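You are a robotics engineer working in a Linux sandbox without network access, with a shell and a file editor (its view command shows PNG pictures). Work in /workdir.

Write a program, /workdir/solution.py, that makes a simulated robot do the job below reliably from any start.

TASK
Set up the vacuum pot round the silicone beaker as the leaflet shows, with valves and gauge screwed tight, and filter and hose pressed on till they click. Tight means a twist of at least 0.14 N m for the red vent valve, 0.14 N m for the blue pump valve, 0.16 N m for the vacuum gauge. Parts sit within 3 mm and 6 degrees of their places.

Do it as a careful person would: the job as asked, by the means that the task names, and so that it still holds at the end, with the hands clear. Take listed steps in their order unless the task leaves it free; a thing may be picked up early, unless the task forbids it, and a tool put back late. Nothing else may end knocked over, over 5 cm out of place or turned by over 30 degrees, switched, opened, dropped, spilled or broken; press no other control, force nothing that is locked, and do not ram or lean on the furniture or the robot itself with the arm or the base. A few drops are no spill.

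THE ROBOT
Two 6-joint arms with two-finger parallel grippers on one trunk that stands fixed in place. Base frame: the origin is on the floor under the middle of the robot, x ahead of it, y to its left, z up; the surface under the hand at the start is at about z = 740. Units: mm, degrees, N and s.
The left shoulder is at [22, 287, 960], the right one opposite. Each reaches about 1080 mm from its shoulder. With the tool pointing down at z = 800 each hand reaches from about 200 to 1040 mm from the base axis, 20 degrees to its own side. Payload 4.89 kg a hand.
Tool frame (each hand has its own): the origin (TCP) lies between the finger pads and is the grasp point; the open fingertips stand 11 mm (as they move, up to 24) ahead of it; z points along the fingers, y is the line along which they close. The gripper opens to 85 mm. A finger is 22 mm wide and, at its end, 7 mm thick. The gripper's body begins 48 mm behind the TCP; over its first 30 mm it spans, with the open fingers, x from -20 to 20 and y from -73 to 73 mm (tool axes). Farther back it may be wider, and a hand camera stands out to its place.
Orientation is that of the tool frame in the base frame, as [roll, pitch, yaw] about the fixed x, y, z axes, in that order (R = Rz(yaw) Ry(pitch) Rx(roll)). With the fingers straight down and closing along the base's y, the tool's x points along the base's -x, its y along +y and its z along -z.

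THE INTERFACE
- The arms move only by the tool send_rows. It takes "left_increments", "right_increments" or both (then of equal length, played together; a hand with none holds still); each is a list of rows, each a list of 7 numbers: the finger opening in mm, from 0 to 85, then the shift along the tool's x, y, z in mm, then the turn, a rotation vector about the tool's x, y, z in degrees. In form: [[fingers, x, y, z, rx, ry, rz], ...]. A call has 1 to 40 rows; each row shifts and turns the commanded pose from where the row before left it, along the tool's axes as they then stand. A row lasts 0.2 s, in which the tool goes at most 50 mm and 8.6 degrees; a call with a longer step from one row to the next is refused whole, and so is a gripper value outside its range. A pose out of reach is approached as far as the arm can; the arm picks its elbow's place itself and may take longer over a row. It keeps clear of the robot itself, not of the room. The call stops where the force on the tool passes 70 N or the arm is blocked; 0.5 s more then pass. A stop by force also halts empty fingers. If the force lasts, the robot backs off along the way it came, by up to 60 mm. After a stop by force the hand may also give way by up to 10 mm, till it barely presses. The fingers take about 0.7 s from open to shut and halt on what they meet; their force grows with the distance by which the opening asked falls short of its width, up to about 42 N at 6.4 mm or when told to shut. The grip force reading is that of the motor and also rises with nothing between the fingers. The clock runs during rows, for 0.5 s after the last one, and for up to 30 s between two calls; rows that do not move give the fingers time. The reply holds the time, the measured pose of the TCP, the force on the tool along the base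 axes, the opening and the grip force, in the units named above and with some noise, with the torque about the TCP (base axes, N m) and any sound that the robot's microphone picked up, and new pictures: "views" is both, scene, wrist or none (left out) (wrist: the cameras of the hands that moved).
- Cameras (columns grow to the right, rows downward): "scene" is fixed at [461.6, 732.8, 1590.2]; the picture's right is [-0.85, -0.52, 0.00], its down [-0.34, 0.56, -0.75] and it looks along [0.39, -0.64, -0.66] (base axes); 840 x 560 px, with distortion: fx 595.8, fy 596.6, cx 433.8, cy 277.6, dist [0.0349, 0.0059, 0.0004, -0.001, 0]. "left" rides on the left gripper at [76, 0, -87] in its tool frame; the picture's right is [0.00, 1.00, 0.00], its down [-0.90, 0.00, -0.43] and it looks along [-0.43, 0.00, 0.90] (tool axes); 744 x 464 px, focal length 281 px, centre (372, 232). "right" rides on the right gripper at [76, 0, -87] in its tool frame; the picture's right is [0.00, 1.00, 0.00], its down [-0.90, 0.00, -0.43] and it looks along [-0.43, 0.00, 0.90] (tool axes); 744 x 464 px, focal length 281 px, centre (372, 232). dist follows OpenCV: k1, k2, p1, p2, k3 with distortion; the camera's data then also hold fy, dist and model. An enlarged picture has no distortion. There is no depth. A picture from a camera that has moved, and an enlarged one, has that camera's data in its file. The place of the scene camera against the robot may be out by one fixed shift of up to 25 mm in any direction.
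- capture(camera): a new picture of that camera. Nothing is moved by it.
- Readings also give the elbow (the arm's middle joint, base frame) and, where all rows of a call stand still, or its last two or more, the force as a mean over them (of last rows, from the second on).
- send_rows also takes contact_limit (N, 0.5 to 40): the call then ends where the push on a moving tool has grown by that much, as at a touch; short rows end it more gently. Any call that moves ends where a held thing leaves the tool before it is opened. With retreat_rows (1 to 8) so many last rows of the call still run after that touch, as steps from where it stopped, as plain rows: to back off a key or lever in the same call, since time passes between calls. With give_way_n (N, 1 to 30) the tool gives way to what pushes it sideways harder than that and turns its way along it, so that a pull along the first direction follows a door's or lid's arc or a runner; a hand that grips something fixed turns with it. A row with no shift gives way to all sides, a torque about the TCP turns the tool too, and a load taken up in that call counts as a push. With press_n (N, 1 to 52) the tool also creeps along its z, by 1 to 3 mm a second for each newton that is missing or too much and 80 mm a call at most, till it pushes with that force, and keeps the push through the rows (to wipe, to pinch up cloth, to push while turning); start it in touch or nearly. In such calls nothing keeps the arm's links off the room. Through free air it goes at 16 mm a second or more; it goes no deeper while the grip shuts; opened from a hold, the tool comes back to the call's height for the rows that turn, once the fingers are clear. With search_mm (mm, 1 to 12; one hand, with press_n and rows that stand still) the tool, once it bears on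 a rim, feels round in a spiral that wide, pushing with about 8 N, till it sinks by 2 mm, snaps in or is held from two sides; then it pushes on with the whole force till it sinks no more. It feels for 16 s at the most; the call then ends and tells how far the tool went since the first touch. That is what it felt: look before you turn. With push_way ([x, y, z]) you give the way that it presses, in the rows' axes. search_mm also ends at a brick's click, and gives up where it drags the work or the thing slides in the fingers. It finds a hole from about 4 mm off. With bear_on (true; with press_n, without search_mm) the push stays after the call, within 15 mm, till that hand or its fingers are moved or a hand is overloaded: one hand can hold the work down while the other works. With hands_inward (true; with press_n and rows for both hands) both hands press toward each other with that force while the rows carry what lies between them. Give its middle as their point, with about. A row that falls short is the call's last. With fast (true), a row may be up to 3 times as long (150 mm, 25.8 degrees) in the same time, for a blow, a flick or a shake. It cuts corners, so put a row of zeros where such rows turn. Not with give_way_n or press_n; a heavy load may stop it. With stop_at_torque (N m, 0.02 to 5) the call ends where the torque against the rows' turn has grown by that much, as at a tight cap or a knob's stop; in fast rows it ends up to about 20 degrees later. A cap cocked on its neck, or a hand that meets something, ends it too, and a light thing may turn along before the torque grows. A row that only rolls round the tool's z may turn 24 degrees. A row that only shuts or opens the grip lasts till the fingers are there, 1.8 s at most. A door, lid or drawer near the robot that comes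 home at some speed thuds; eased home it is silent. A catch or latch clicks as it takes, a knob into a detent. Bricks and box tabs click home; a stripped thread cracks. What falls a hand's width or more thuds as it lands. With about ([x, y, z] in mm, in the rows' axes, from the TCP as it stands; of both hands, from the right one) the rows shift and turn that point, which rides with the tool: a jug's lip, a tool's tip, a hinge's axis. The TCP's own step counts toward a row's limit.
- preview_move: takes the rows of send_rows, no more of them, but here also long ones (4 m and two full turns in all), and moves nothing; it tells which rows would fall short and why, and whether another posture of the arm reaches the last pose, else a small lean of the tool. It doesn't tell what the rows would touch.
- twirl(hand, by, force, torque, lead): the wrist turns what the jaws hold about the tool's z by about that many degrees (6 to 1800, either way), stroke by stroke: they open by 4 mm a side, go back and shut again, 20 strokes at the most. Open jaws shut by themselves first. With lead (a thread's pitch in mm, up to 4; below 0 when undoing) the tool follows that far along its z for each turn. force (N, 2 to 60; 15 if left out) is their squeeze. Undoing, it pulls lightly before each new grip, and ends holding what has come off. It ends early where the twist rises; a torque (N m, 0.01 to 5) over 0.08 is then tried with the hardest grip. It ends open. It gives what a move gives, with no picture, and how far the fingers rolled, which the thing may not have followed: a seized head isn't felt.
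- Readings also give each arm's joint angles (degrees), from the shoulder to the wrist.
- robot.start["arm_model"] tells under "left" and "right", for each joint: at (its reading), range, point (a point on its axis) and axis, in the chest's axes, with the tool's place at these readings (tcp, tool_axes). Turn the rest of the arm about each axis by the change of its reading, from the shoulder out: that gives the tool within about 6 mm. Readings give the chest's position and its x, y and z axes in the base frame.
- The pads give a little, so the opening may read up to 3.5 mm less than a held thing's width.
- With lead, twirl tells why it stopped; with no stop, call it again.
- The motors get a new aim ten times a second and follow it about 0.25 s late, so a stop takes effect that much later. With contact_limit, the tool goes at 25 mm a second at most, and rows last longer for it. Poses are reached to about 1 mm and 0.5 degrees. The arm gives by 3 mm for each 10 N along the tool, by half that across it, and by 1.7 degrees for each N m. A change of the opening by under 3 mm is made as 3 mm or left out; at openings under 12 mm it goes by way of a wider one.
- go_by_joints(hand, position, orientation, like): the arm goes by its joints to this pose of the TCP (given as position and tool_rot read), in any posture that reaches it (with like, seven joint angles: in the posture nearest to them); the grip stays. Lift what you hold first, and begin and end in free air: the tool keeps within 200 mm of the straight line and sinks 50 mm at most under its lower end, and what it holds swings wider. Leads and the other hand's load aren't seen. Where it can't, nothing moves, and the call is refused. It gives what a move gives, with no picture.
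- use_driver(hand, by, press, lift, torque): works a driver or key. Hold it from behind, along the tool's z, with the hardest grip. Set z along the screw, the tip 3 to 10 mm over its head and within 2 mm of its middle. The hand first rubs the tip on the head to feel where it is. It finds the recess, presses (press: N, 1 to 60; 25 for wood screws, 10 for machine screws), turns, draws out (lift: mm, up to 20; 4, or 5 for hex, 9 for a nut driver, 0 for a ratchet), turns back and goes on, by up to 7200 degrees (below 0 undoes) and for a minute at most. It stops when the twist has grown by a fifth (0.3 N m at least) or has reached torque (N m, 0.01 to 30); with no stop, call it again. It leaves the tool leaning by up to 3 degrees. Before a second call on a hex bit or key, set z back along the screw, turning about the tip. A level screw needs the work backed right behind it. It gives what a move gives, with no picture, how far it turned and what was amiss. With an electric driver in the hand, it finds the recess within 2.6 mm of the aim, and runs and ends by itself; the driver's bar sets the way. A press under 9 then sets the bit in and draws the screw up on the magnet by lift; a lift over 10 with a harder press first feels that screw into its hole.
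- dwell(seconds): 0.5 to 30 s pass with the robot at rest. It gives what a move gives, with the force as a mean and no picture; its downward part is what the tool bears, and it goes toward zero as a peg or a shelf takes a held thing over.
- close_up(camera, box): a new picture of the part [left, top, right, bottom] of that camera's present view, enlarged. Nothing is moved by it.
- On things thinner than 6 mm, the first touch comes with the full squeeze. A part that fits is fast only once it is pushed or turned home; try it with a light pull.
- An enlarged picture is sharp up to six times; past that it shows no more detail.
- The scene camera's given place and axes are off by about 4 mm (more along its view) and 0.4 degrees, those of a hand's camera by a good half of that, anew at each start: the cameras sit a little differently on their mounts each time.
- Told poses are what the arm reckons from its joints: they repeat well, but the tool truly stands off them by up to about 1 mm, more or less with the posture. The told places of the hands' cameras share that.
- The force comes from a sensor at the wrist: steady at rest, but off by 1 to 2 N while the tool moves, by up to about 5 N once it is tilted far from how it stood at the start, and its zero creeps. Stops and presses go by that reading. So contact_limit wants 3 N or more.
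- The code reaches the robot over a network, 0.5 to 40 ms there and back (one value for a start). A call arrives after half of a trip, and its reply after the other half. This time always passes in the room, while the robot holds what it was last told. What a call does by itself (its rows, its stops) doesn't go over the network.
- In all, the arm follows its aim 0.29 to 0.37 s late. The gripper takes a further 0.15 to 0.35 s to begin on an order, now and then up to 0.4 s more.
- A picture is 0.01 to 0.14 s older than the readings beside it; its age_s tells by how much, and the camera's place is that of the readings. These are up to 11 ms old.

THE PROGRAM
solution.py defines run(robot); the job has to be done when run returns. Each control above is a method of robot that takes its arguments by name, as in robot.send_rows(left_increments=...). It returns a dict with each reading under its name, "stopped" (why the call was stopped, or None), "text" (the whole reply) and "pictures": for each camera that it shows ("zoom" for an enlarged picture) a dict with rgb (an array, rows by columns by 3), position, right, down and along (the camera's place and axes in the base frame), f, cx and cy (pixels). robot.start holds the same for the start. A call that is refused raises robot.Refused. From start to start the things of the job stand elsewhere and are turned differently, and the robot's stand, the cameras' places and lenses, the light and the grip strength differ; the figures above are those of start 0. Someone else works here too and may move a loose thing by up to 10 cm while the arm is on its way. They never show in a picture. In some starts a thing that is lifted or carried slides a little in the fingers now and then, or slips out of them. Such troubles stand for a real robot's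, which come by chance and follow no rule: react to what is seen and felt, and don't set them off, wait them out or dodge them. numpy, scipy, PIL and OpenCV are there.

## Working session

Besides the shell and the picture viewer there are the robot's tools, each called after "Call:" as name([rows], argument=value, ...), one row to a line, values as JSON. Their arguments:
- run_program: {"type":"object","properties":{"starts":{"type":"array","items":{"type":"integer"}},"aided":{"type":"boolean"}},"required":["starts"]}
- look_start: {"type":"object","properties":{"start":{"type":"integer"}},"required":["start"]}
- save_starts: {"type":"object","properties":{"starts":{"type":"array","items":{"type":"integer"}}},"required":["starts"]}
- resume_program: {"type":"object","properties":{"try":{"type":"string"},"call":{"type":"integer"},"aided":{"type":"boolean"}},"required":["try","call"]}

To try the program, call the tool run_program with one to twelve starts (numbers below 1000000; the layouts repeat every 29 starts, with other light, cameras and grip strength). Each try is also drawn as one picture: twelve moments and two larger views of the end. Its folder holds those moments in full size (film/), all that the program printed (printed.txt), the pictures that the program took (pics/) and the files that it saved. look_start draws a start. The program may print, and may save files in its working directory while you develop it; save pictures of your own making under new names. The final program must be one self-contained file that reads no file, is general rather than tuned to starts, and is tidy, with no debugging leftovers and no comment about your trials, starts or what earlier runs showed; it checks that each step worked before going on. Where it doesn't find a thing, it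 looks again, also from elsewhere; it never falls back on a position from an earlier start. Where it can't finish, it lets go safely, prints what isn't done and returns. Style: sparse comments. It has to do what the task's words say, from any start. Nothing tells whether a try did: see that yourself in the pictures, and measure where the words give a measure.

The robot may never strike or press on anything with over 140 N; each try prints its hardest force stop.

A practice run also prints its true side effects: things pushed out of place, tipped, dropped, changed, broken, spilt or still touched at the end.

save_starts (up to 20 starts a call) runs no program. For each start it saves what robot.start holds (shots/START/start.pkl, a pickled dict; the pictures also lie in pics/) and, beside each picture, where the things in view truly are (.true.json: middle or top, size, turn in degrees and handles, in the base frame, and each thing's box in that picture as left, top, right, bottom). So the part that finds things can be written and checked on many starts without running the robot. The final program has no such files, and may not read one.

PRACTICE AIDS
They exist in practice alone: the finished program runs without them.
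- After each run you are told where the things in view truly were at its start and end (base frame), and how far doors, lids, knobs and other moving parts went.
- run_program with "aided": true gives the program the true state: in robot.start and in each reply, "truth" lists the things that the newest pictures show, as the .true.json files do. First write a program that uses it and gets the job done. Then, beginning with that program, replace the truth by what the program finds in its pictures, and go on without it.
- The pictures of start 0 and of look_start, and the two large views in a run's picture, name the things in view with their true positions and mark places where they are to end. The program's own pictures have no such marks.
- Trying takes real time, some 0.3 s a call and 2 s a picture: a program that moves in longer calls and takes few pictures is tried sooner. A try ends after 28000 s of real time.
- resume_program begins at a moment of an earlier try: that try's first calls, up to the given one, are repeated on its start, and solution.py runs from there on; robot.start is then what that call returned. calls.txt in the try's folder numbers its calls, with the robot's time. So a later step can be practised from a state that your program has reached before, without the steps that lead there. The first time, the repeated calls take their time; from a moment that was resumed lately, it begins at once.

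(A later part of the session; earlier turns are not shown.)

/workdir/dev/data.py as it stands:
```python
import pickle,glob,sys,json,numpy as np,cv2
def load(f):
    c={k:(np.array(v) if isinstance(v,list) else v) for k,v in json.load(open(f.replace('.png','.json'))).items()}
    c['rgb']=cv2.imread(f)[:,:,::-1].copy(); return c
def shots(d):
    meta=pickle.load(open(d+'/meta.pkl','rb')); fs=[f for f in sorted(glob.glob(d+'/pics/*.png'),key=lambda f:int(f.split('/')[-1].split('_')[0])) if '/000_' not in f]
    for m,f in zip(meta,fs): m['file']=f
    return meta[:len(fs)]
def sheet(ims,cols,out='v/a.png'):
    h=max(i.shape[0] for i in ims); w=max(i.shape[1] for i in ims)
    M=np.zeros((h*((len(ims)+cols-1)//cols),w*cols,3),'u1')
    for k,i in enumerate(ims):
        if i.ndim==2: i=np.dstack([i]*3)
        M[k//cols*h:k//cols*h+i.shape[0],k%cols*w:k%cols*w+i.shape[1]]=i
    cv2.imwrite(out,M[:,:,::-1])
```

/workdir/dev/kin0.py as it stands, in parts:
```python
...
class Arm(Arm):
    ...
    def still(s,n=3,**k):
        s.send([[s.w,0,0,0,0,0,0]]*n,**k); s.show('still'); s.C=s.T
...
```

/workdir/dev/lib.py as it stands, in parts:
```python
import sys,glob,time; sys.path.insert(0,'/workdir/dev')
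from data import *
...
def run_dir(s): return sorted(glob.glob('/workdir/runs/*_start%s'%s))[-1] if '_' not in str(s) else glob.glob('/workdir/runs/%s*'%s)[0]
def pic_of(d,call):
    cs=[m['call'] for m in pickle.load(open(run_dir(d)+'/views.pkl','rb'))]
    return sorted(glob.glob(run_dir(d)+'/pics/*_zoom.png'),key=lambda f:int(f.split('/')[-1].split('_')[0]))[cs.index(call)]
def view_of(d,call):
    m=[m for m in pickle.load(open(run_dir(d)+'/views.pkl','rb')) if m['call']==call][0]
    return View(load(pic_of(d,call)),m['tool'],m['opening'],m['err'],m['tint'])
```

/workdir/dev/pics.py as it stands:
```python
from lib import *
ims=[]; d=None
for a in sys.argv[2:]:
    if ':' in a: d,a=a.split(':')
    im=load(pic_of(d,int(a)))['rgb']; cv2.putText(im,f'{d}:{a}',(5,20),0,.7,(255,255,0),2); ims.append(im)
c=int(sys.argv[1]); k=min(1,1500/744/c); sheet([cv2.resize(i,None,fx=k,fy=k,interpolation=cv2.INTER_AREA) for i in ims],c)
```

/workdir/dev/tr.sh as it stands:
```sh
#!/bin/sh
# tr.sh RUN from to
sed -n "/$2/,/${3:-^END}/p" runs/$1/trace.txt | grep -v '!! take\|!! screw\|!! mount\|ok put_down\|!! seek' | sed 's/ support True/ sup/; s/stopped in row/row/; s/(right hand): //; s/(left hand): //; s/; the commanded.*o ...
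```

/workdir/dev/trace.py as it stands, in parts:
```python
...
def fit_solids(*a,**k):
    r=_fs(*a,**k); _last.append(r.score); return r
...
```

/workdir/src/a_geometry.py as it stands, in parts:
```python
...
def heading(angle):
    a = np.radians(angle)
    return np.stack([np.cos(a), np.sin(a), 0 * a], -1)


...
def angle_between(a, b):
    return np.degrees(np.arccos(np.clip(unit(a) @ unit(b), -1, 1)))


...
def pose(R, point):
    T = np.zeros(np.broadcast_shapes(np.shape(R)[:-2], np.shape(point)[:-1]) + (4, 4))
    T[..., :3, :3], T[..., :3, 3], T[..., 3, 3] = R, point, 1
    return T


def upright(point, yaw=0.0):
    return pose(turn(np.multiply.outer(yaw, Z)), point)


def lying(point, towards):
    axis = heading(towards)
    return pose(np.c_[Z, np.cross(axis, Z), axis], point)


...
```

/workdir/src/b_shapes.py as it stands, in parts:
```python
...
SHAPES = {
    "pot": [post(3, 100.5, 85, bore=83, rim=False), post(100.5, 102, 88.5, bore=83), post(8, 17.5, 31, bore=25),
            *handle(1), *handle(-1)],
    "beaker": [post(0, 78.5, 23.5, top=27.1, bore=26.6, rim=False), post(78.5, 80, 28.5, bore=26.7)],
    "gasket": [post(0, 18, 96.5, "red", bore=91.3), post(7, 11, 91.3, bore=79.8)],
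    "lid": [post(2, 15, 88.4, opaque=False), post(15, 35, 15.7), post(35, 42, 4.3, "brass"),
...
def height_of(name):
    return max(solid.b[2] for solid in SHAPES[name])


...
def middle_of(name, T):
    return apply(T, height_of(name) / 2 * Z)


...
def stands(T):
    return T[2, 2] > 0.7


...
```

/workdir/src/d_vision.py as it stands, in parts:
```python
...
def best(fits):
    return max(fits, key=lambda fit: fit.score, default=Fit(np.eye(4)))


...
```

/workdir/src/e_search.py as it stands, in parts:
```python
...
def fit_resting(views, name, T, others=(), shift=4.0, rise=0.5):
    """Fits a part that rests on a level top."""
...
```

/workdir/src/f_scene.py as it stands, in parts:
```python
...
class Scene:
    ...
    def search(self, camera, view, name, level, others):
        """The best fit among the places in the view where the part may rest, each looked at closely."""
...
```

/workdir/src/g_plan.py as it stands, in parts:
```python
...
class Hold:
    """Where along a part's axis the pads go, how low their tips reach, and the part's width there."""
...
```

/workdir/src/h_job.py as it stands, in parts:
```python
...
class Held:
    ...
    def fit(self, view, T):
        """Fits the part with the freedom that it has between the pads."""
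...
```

View /workdir/v/a.png

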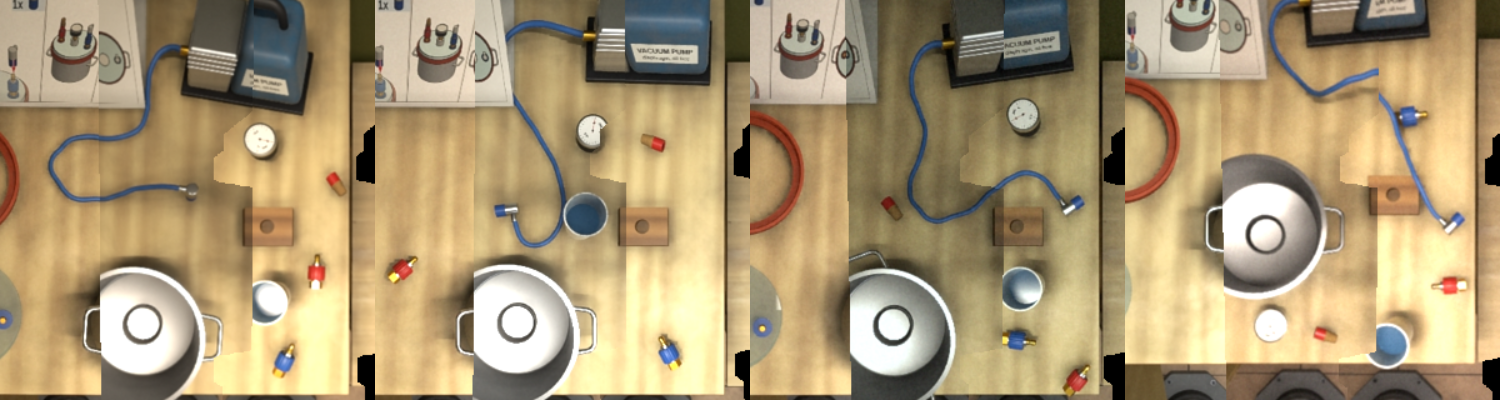

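```bash
cd /workdir && cat > dev/t_held.py <<'E'
import sys,re; sys.path.insert(0,'/workdir/dev')
from lib import *
def cases(runs):
    out=[]
    for d in runs:
        calls=[m['call'] for m in pickle.load(open(run_dir(d)+'/views.pkl','rb'))]; cur=None
        for l in open(run_dir(d)+'/trace.txt'):
            m=re.search(r'^\[(\d+) .*?(took|held) .*?(beaker|gasket|lid|red valve|blue valve|gauge|filter|coupler) \[([^\]]*)\] yaw (\S+) tilt (\S+) TRUE \[(\S+), (\S+)\] (\S+) y(\S+) t(\d+)',l)
            if not m: continue
            c=int(m[1]); name=m[3]; p=np.array(m[4].split(),float); yaw,tilt=float(m[5]),float(m[6]); tr=np.array([m[7],m[8],m[9]],float)
            if m[2]=='took':
                c=max(x for x in calls if x<=c); w=float(re.search(r' w (\S+)',l)[1])
                if tilt<45: Ts=[upright(p,yaw)]
                else: Ts=[lying(p-heading(yaw)*height_of(name)/2,yaw)@upright(0*Z,r) for r in ((90,-90) if name=='coupler' else (0,))]
                cur=dict(d=d,name=name,call=c,Ts=Ts,w=w,views=[]); out.append(cur)
            elif cur and cur['name']==name: cur['views'].append((c,tr,int(m[11])))
    return out
class A: pass
def held_for(name,v,w):
    a=A(); a.pose=v.tool; return Held(name,a,Hold(0,0,w,0),None,None)
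def err(name,T,tr):
    m=middle_of(name,T)
    if name=='coupler': m=m+5.5*T[:3,0]
    return np.r_[m[:2]-tr[:2],T[2,3]-tr[2] if stands(T) else np.nan]
if __name__=='__main__':
  np.set_printoptions(precision=1)
  for c in cases(['029_start88','029_start89','029_start92','029_start94']):
    name=c['name']
    if name not in sys.argv[1].replace('_',' '): continue
    v0=view_of(c['d'],c['call']); T=best(fit_resting([v0],name,T,shift=1,rise=.1) for T in c['Ts']).pose
    f0=held_for(name,v0,c['w']).fit(v0,T); prior=np.linalg.inv(v0.tool)@T; shown=np.linalg.inv(v0.tool)@f0.pose
    for call,tr,tilt in c['views'][:2]:
        v=view_of(c['d'],call); h=held_for(name,v,c['w'])
        P=v.tool@prior; still=fit_solids([v],SHAPES[name],v.tool@shown,[.25,.25,.25,.3,.3,.3]); f=h.fit(v,v.tool@shown)
        D=f.pose@np.linalg.inv(shown)@prior
        print(c['d'][-2:],call,name[:6],'ang %2.0f'%min(90,angle_between(v.eye-middle_of(name,P),P[:3,2])),'s0 %.2f'%f0.score,'prior err',err(name,P,tr),'t%d'%tilt,'still %.2f free %.2f'%(still.score,f.score),'err',err(name,D,tr),'rot %.1f'%angle_between(D[:3,2],P[:3,2]))
E
python dev/t_held.py "red_valve blue_valve filter coupler gauge"
```

```text
88 143 red va ang 90 s0 0.76 prior err [-0.7  1.   nan] t90 still 0.82 free 0.82 err [-0.7  0.5  nan] rot 0.2
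88 159 red va ang 84 s0 0.86 prior err [ 0.2 -0.5 -1.1] t1 still 0.70 free 0.70 err [ 2.5 -1.  -0.9] rot 0.7
88 163 red va ang 84 s0 0.86 prior err [-0.3 -0.3 -1.6] t1 still 0.75 free 0.87 err [ 1.7 -0.5 -1.2] rot 0.1
88 225 blue v ang 86 s0 0.80 prior err [-0.8 -0.9 -1.1] t1 still 0.46 free 0.59 err [-0.8 -0.6 -0. ] rot 1.2
88 229 blue v ang 86 s0 0.80 prior err [-1.1 -0.5 -1.4] t0 still 0.51 free 0.74 err [-0.7 -0.4 -0.5] rot 1.3
88 292 gauge ang 20 s0 0.66 prior err [-0.4 -0.9  0.6] t0 still 0.66 free 0.65 err [-0.5 -0.9  0.5] rot 1.2
88 296 gauge ang 20 s0 0.66 prior err [ 0.2 -0.3  1. ] t0 still 0.71 free 0.71 err [ 0.5 -0.2  0.9] rot 0.6
88 358 filter ang 84 s0 0.59 prior err [-0.4  0.8  0. ] t1 still 0.48 free 0.57 err [-0.7  0.2  0.3] rot 0.3
88 362 filter ang 84 s0 0.59 prior err [-0.4  0.7 -0.5] t1 still 0.55 free 0.69 err [-0.7  0.3 -0.6] rot 0.2
88 427 filter ang 12 s0 0.82 prior err [-0.5 -0.4 -0.2] t0 still 0.43 free 0.61 err [ 2.7 -1.2 -3.6] rot 7.7
88 431 filter ang 12 s0 0.82 prior err [-0.   0.   1.6] t8 still 0.73 free 0.79 err [ 0.1 -0.1 -1.1] rot 0.3
88 491 couple ang 37 s0 0.61 prior err [-0.6 -0.3  0.5] t1 still 0.63 free 0.66 err [ 0.2 -0.  -0.7] rot 1.6
88 495 couple ang 37 s0 0.61 prior err [-0.3 -0.8  0.7] t0 still 0.72 free 0.71 err [ 0.2 -0.8  0.2] rot 0.9
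88 559 couple ang 37 s0 0.61 prior err [0.7 1.6 3.8] t12 still 0.30 free 0.37 err [2.  1.5 2.7] rot 0.7
88 563 couple ang 37 s0 0.61 prior err [1.  1.3 4.5] t11 still 0.34 free 0.38 err [2.4 1.3 3.1] rot 0.7
88 640 couple ang  6 s0 0.48 prior err [ 0.4 -2.2 -0.5] t9 still 0.32 free 0.35 err [-1.4 -2.1 -0.3] rot 1.2
88 644 couple ang  6 s0 0.48 prior err [ 0.2 -2.5 -0.7] t9 still 0.31 free 0.38 err [-1.5 -2.2 -0.6] rot 0.8
89 144 red va ang 24 s0 0.72 prior err [ 0.9 -0.8  0.4] t1 still 0.56 free 0.66 err [ 1.8  3.3 -6.4] rot 1.9
89 148 red va ang 23 s0 0.72 prior err [ 0.5 -1.9  0.7] t1 still 0.53 free 0.65 err [ 0.3 -1.2  0.9] rot 1.2
89 177 red va ang 36 s0 0.69 prior err [ 1.3 -1.9 -0.5] t7 still 0.67 free 0.68 err [ 1.1 -2.5 -0.5] rot 0.4
89 181 red va ang 36 s0 0.69 prior err [ 1.2 -2.  -0.1] t6 still 0.69 free 0.70 err [ 1.4 -2.3  0.6] rot 0.7
89 268 blue v ang 90 s0 0.64 prior err [-1.6 -0.3  nan] t90 still 0.74 free 0.73 err [-1.  -0.4  nan] rot 0.1
92 134 red va ang 39 s0 0.70 prior err [-0.8 -0.2 -1.1] t1 still 0.40 free 0.70 err [-1.4 -2.7 -0.7] rot 0.2
92 138 red va ang 39 s0 0.70 prior err [-0.8  0.6 -1.1] t1 still 0.45 free 0.78 err [-1.  -1.3 -0.3] rot 0.2
92 206 blue v ang 85 s0 0.81 prior err [-0.3  0.1 -1. ] t1 still 0.68 free 0.83 err [1.4 0.7 0.1] rot 0.7
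92 210 blue v ang 85 s0 0.81 prior err [ 0.6  0.3 -1.8] t0 still 0.60 free 0.92 err [ 1.8  0.8 -0.7] rot 0.3
92 271 gauge ang 21 s0 0.69 prior err [-0.3 -0.3  4. ] t0 still 0.58 free 0.69 err [-0.7 -0.2  0.2] rot 0.6
92 275 gauge ang 21 s0 0.69 prior err [-1.  -0.7  9.1] t1 still 0.46 free 0.74 err [-1.1 -0.4  1. ] rot 0.2
92 336 filter ang 90 s0 0.79 prior err [0.3 0.4 nan] t90 still 0.88 free 0.92 err [0.5 0.8 nan] rot 0.1
92 352 filter ang 26 s0 0.79 prior err [ 0.   0.6 -0.9] t0 still 0.61 free 0.78 err [ 1.3  0.3 -1. ] rot 0.2
92 356 filter ang 26 s0 0.79 prior err [-0.5 -0.3 -0.6] t0 still 0.44 free 0.82 err [ 0.8 -0.3 -0.5] rot 1.2
92 422 filter ang 26 s0 0.75 prior err [ 0.1  0.5 -1.1] t0 still 0.66 free 0.76 err [ 1.2  0.4 -0.9] rot 0.3
92 426 filter ang 26 s0 0.75 prior err [-0.1 -0.1 -0.5] t0 still 0.67 free 0.83 err [ 0.9 -0.2 -0.5] rot 1.3
92 453 filter ang 37 s0 0.47 prior err [-1.2 -2.   0.8] t4 still 0.75 free 0.83 err [-1.5 -2.2 -0.5] rot 1.8
92 457 filter ang 37 s0 0.47 prior err [-1.3 -2.   0.7] t2 still 0.59 free 0.61 err [-1.2 -1.8  0.4] rot 0.7
92 498 couple ang 86 s0 0.68 prior err [10.7 -1.4  nan] t93 still 0.57 free 0.65 err [10.6 -2.3  nan] rot 0.3
92 514 couple ang 12 s0 0.71 prior err [-0.3  0.1  nan] t90 still 0.70 free 0.70 err [-0.1  0.3  nan] rot 0.1
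92 565 couple ang 41 s0 0.64 prior err [ 3.4  2.1 23.7] t142 still 0.32 free 0.44 err [ 2.8  3.1 21.5] rot 11.1
94 143 red va ang 83 s0 0.86 prior err [1.1 0.8 0.2] t0 still 0.70 free 0.71 err [1.8 0.8 0.4] rot 1.2
94 147 red va ang 83 s0 0.86 prior err [ 1.2  0.8 -0.8] t1 still 0.88 free 0.89 err [ 2.   0.8 -0.4] rot 0.9
94 216 blue v ang 83 s0 0.76 prior err [ 1.3  0.3 -0.1] t1 still 0.72 free 0.72 err [ 1.7 -0.   0.2] rot 0.2
94 220 blue v ang 83 s0 0.76 prior err [ 0.8  0.7 -0.2] t2 still 0.83 free 0.81 err [1.3 0.9 0.1] rot 0.4
94 315 gauge ang 20 s0 0.68 prior err [-1.2  1.2 -0.5] t0 still 0.69 free 0.69 err [-1.5  1.  -0.2] rot 0.6
94 319 gauge ang 20 s0 0.68 prior err [-1.3  1.   0. ] t0 still 0.74 free 0.74 err [-1.   0.6  0.2] rot 0.0
94 391 filter ang 90 s0 0.83 prior err [-0.7  1.4  nan] t90 still 0.70 free 0.81 err [-0.2  0.9  nan] rot 0.2
94 406 filter ang 83 s0 0.77 prior err [ 0.3 -0.  -0.5] t1 still 0.34 free 0.77 err [ 4.7  0.3 -0.1] rot 0.3
94 411 filter ang 84 s0 0.77 prior err [ 0.2 -0.2  nan] t90 still 0.76 free 0.76 err [ 0.  -0.3  nan] rot 0.3
94 430 filter ang 13 s0 0.74 prior err [ 0.2  0.2 -3.5] t1 still 0.51 free 0.72 err [ 1.   0.8 -2.9] rot 0.5
94 434 filter ang 13 s0 0.74 prior err [-0.2  0.1 -4.3] t1 still 0.38 free 0.72 err [ 0.9  0.5 -4.1] rot 0.2
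94 498 filter ang 42 s0 0.80 prior err [-0.2  0.5 -2. ] t0 still 0.40 free 0.93 err [-1.3 -2.7 -1.7] rot 0.6
94 502 filter ang 42 s0 0.80 prior err [ 0.6  0.4 -2.5] t1 still 0.43 free 0.88 err [ 0.1 -1.6 -1.4] rot 0.4
94 531 couple ang 84 s0 0.60 prior err [-7.5  9.   7.3] t41 still 0.46 free 0.45 err [-7.1  8.6  7.1] rot 0.5
94 535 couple ang 84 s0 0.60 prior err [-7.2  9.5  7.1] t42 still 0.46 free 0.47 err [-7.6  9.4  7. ] rot 0.0
94 608 couple ang 14 s0 0.68 prior err [-4.8 -2.2 -0.1] t8 still 0.45 free 0.44 err [-4.3 -2.4 -0.2] rot 0.4
94 612 couple ang 14 s0 0.68 prior err [-5.2 -1.9  0.2] t8 still 0.45 free 0.44 err [-4.8 -1.9  0.2] rot 0.2
94 669 couple ang 36 s0 0.47 prior err [-1.9 -2.5  1.7] t4 still 0.47 free 0.56 err [-0.6 -3.5  1.2] rot 1.3
94 673 couple ang 36 s0 0.47 prior err [-2.3 -2.4  2.8] t6 still 0.49 free 0.55 err [-1.7 -3.1  2.7] rot 0.8
```

```bash
cd /workdir && dev/tr.sh 029_start92 "DONE lid" "DONE gauge"; dev/tr.sh 029_start94 "DONE gauge" "DONE filter"
```

```text
[117 213] DONE lid cpu 66
[117 213] PLAN red valve left 1.4 w 26.8 42 pick lean 30 tw -49 lo place lean 60 tw 120 hi yaw 120
[123 223] !! locate the red valve has moved
[123 223] !! put_on the red valve has moved
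[123 223] PLAN red valve left 1.5 w 26.8 42 pick lean 15 tw -35 lo place lean 75 tw 60 hi yaw 60
[126 228] locate 0.72 0.72 by [-0.7 -1.5 -0.4] red valve [814.3 221.6 890.9] yaw -34 tilt 89.4 TRUE [815, 221] 875.0 y-124 t90
[130 236] took 0.67 shown 0.69 [-0.3 0. 0.5] 0.9 w 26.5 red valve [814.6 220.7 890.8] yaw -33 tilt 89.3 TRUE [815, 221] 905.0 y-123 t90 F [-0.1 0.3 -1.7]
[134 248] held 0.70 [ 1. -0.7 2.5] 0.1 SLID red valve [ 653.8 86.4 1070.4] yaw 60 tilt 0.1 TRUE [655, 89] 1071.0 y160 t1
[134 248] sup 0.57 0.21 by [-0.2 0.7 -0.7] seat [ 654.6 89.8 1000. ] lid [656.1 29.8 982.4] yaw -89 TRUE [656, 31] 984.0 y-88 t0
[138 253] held 0.75 [-0.3 -0.1 -0.2] 0.2 red valve [ 654.8 89.2 1017.4] yaw 60 tilt 0.1 TRUE [656, 91] 1018.0 y160 t1
[138 253] sup 0.65 0.75 by [-0.4 -0.4 0.4] seat [ 654.2 89.4 1000.4] lid [655.8 29.4 982.8] yaw -88 TRUE [656, 31] 984.0 y-88 t0
 [ 3.1 -2.4 8.6] [ 0.3 -0.7 5.2]
[145 265] STROKE red valve left 31 lean 0 tw 120 hi
[152 288] sup 0.60 0.79 by [ 1.2 -0.5 1.2] seat [ 655.4 88.9 1001.6] lid [656.4 28.9 984. ] yaw -89 TRUE [657, 31] 984.0 y-89 t0
[152 288] inspect 0.60 0.79 0.65 0.65 off [-0.7 1.9 4.7] red valve [ 654.8 90.8 1006.2] yaw 59 TRUE [655, 91] 1006.0 y160 t0
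[180 375] > left ['row 13 the torque grew by the amount asked] F [0.2 0.3 0.1] w 26.9
[191 386] stroke False True zero -0.02 twist 0.21 F [ 0.7 0. -0.2] w 26.9 z 1.1
[194 389] DONE red valve cpu 75
[194 389] PLAN blue valve right 1.1 w 26.8 42 pick lean 45 tw 28 hi place lean 45 tw -150 lo yaw -150
[199 400] locate 0.82 0.82 by [-0.4 1.3 -0.2] blue valve [ 608.7 -211. 890.8] yaw 28 tilt 89.8 TRUE [609, -211] 878.0 y-152 t90
[203 407] took 0.81 shown 0.81 [-0. -0. 0.] 0.1 w 26.9 blue valve [ 608.9 -211.3 890.8] yaw 27 tilt 89.8 TRUE [609, -211] 908.0 y-61 t90 F [ 1.1 -0.6 -0.5]
[206 417] held 0.81 [-1.8 -0.5 0.4] 0.8 SLID blue valve [ 658.3 -30.3 1072. ] yaw -150 tilt 0.8 TRUE [657, -31] 1072.0 y-149 t1
[206 417] sup 0.84 1.07 by [ 0.8 1.6 -0.4] seat [ 658.2 -29.5 1001.1] lid [656.7 30.5 983.5] yaw -89 TRUE [656, 31] 984.0 y-89 t0
[210 422] held 0.93 [ 0.1 0.1 -0.1] 0.5 blue valve [ 658.2 -29.1 1017.2] yaw -150 tilt 0.4 TRUE [656, -30] 1018.0 y-149 t0
[210 422] sup 0.83 1.11 by [ 0.3 0.1 -0.2] seat [ 658.5 -29.4 1000.9] lid [656.8 30.6 983.3] yaw -88 TRUE [656, 31] 984.0 y-89 t0
 [-2.1 2.4 8.5] [ 0.1 -0.4 5.2]
[217 435] STROKE blue valve right 31 lean 0 tw 120 hi
[223 450] sup 0.85 1.23 by [-1.4 -0.7 0.3] seat [ 657. -30.1 1001.2] lid [655.5 29.9 983.6] yaw -89 TRUE [656, 30] 984.0 y-89 t0
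[223 450] inspect 0.85 1.23 0.66 0.67 off [ 0.2 -0.2 4. ] blue valve [ 657.2 -30.3 1005.2] yaw -150 TRUE [657, -30] 1006.0 y-149 t0
[251 539] > right ['row 15 the torque grew by the amount asked] F [-0.4 -0.3 -1.1] w 26.9
[258 546] stroke False True zero 0.03 twist 0.21 F [ 0.3 -0.9 -1. ] w 26.5 z 0.4
[261 550] DONE blue valve cpu 82
[261 550] PLAN gauge right 1.6 w 46.6 62 pick lean 15 tw -135 hi place lean 15 tw -120 hi yaw 15
[264 557] locate 0.55 0.55 by [ 0.2 -1.1 0.1] gauge [940.6 -83.4 877.8] yaw 0 TRUE [941, -84] 878.0 y35 t0
[268 565] took 0.59 shown 0.69 [ 1.2 0.3 -1.9] 1.3 w 46.0 gauge [940. -84.2 877.9] yaw 0 TRUE [941, -84] 907.0 y35 t0 F [-0.5 -0.9 -2.9]
[271 574] held 0.69 [-1.3 -0.4 3.7] 0.6 SLID gauge [ 656.2 29.8 1084.1] yaw 15 tilt 0.5 TRUE [657, 30] 1084.0 y49 t0
[271 574] sup 0.70 0.33 by [ 1.3 0.1 -0.7] seat [ 656.8 30. 1017.9] lid [656.8 30. 982.9] yaw -88 TRUE [657, 30] 984.0 y-89 t0
[275 580] held 0.74 [-0.6 0.2 4.1] 0.4 SLID gauge [ 656.9 30.7 1031.1] yaw 15 tilt 0.3 TRUE [658, 31] 1030.0 y49 t1
[275 580] sup 0.53 0.00 by [-0. 0.1 0.3] seat [ 656.8 30.1 1018.2] lid [656.8 30.1 983.2] yaw -88 TRUE [657, 30] 984.0 y-89 t0
 [ 2.5 -1.3 8.9] [-0.2 0.4 5.1]
[282 592] STROKE gauge right 31 lean 0 tw 128 hi
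[288 606] sup 0.84 0.65 by [ 0.3 -0.2 -0. ] seat [ 657.1 29.9 1018.1] lid [657.1 29.9 983.1] yaw -89 TRUE [657, 30] 984.0 y-89 t0
[288 606] inspect 0.84 0.65 0.68 0.70 off [0.2 0.1 5.3] gauge [ 657.2 29.9 1023.4] yaw 14 TRUE [657, 30] 1023.0 y49 t0
[316 702] > right ['row 15 the torque grew by the amount asked] F [-0.1 0. -0.5] w 46.8
[323 709] stroke False True zero 0.03 twist 0.24 F [ 0.1 -0.4 -0.7] w 46.8 z 1.7
[326 713] DONE gauge cpu 91
[378 772] DONE gauge cpu 96
[378 772] PLAN filter SHUNT [715.5 160.2 886.6] left 7.4 w 18.7 32 pick lean 15 tw -143 hi place lean 15 tw 82 hi yaw -109
[383 793] locate 0.86 0.86 by [-0.6 -1.3 0.1] filter [832.6 28.8 886.6] yaw -142 tilt 90.0 TRUE [833, 29] 878.0 y-142 t90
[387 801] took 0.82 shown 0.81 [-0.2 -0. 0.4] 1.1 w 18.7 filter [832.7 27.7 886.6] yaw -142 tilt 90.0 TRUE [833, 29] 907.0 y-61 t90 F [-0.1 -0.6 -1. ]
[391 818] held 0.81 [ 0.3 -0.5 0.8] 0.1 filter [718.4 178.4 915.7] yaw 82 tilt 89.5 TRUE [719, 177] 907.0 y-178 t90
 [ 6.8 113.4 -154.9]
[396 826] !! put_on the filter now lies where it is easier to take
[396 826] PLAN filter left 1.2 w 18.7 32 pick lean 45 tw 82 hi place lean 45 tw -165 lo yaw -165
[399 830] locate 0.85 0.85 by [-4.8 -0.9 -0. ] filter [713.3 177. 886.5] yaw 82 tilt 89.6 TRUE [713, 178] 874.0 y172 t90
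[403 837] took 0.79 shown 0.79 [ 0. 0. -0.2] 0.4 w 18.5 filter [713. 177.4 886.5] yaw 81 tilt 89.6 TRUE [713, 178] 904.0 y171 t90 F [-0.6 -0.5 -0.4]
[406 848] held 0.78 [-3.3 -0.7 2.7] 0.7 SLID filter [ 712.8 47.3 1112.9] yaw -166 tilt 0.7 TRUE [708, 47] 1113.0 y164 t1
[406 848] support False 0.17 by [0. 0. 0.] seat [ 709.4 47. 1041.5] red valve [ 709.4 47. 1001.8] yaw -1 TRUE [710, 45] 1002.0 y-170 t0
[407 848] ok find_stack False
[407 848] !! put_on the pot is gone from its place
[411 860] held 0.77 [ 2.9 0.8 -2.3] 2.6 SLID filter [713.1 176.8 920.5] yaw 81 tilt 87.1 TRUE [713, 177] 909.0 y172 t90
 [ 1.2 112.9 -155.2]
[420 872] ok find_stack True
[420 872] ok seek_stack None
[420 872] PLAN filter left 1.2 w 18.7 32 pick lean 45 tw 81 lo place lean 45 tw -165 hi yaw -165
[423 881] locate 0.74 0.75 by [-1.6 -3.6 1. ] filter [711.3 173.8 887.4] yaw 81 tilt 90.8 TRUE [712, 178] 874.0 y171 t90
[427 889] took 0.63 shown 0.78 [ 1.4 0.2 -2.8] 0.3 w 18.7 filter [711.3 173.7 887.4] yaw 79 tilt 90.8 TRUE [712, 178] 904.0 y170 t90 F [ 0. -0.6 -0.6]
[430 900] held 0.74 [ 0.8 -0. 0.7] 0.4 SLID filter [ 710.4 45.6 1111.3] yaw -165 tilt 0.1 TRUE [709, 45] 1115.0 y159 t1
[430 900] sup 0.55 0.69 by [-0. -0.1 -0.5] seat [ 710. 45.1 1041. ] red valve [ 710. 45.1 1001.3] yaw -2 TRUE [710, 45] 1002.0 y-170 t0
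[434 905] held 0.70 [-0. 0.4 0.5] 0.3 filter [ 710.9 44.5 1064.5] yaw -165 tilt 0.3 TRUE [710, 44] 1069.0 y159 t1
[434 905] sup 0.79 0.52 by [-0.1 -0.2 -0.1] seat [ 709.9 44.8 1040.9] red valve [ 709.9 44.8 1001.2] yaw -2 TRUE [710, 45] 1002.0 y-170 t0
 [-1.2 6.5 9.7] [0.8 0.3 6.9] [-1.3 -0.6 9.5] [2.4 0.1 8.3] [ 1.5 -3.3 10.1] [1. 1. 5.2] [-0.5 -3.8 10.2] [-1. 0.4 9. ] [-3.2 -2.6 10.2] [ 4.2 -3.3 10.3] [2.5 0.9 7.4] [ 5.5 -1.6 10.1] [-2.4 -5.3 10.3] [-2.6 -0.9 10.1] [ 6. -4.2 10.3] [ 6.2 0.2 10.1] [-3.9 -4.2 10.1] [ 8.2 -1.7 10.1] [ 2.5 -7.7 10.3] [1.4 0.8 5.8] [-3.8 -7.4 10.3] [-6.7 1. 10. ]
[478 989] !! put_on the filter doesn't go on
[482 1003] held 0.69 [ 0.7 0. -2.5] 0.8 SLID filter [710.8 177.3 918.8] yaw 79 tilt 89.8 TRUE [711, 179] 905.0 y170 t90
 [ -2.4 110.9 -153.1]
[487 1012] PLAN filter left 1.9 w 18.7 32 pick lean 15 tw 79 lo place lean 76 tw 60 hi yaw 60
[490 1015] locate 0.78 0.78 by [ 0.1 -0.8 -0.2] filter [710.9 173.1 887.3] yaw 81 tilt 90.4 TRUE [711, 175] 874.0 y171 t90
[494 1022] took 0.80 shown 0.80 [-0.4 0. 0.5] 0.0 w 18.5 filter [711.2 172.9 887.2] yaw 80 tilt 90.4 TRUE [711, 175] 904.0 y171 t90 F [ 0. -0.8 -0.5]
[498 1039] held 0.93 [ 1.2 -0.5 3.3] 0.7 SLID filter [ 707.7 41.3 1110.4] yaw 60 tilt 0.6 TRUE [709, 44] 1112.0 y28 t0
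[498 1039] sup 0.39 0.31 by [-0.7 -1.5 0.1] seat [ 709.2 43.4 1041.1] red valve [ 709.2 43.4 1001.4] yaw -2 TRUE [710, 45] 1002.0 y-170 t0
[502 1044] held 0.88 [-0.8 0.1 -0.2] 1.0 filter [ 709.5 43.2 1063.8] yaw 60 tilt 0.3 TRUE [710, 46] 1066.0 y28 t1
[502 1044] sup 0.59 0.46 by [ 0.4 1.1 -0.2] seat [ 709.6 44.4 1040.8] red valve [ 709.6 44.4 1001.1] yaw -2 TRUE [710, 45] 1002.0 y-170 t0
 [ 5.4 -2.8 12.8] [ 0.2 -0.6 10. ] [ 1.2 1.8 12.6] [-0.6 -1.6 -0.6]
[511 1064] > left ['heard: snap', 'row 11 touch'] F [ 0.5 -1.7 1.5] w 18.5
[518 1072] sup 0.71 0.59 by [0.1 0.4 1.4] seat [ 709.6 44.9 1042.3] red valve [ 709.6 44.9 1002.6] yaw -2 TRUE [710, 45] 1002.0 y-170 t0
[518 1072] inspect 0.71 0.59 0.62 0.63 off [ 0.4 0.7 -0.5] filter [ 710. 45.6 1041.8] yaw 59 TRUE [710, 45] 1041.0 y28 t0
[518 1072] DONE filter cpu 129
```

```bash
cd /workdir && rm -f v/a.png; python dev/pics.py 2 029_start94:406 498 029_start88:358 029_start89:167 2>&1 | tail -2
```

```text
(no output)
```

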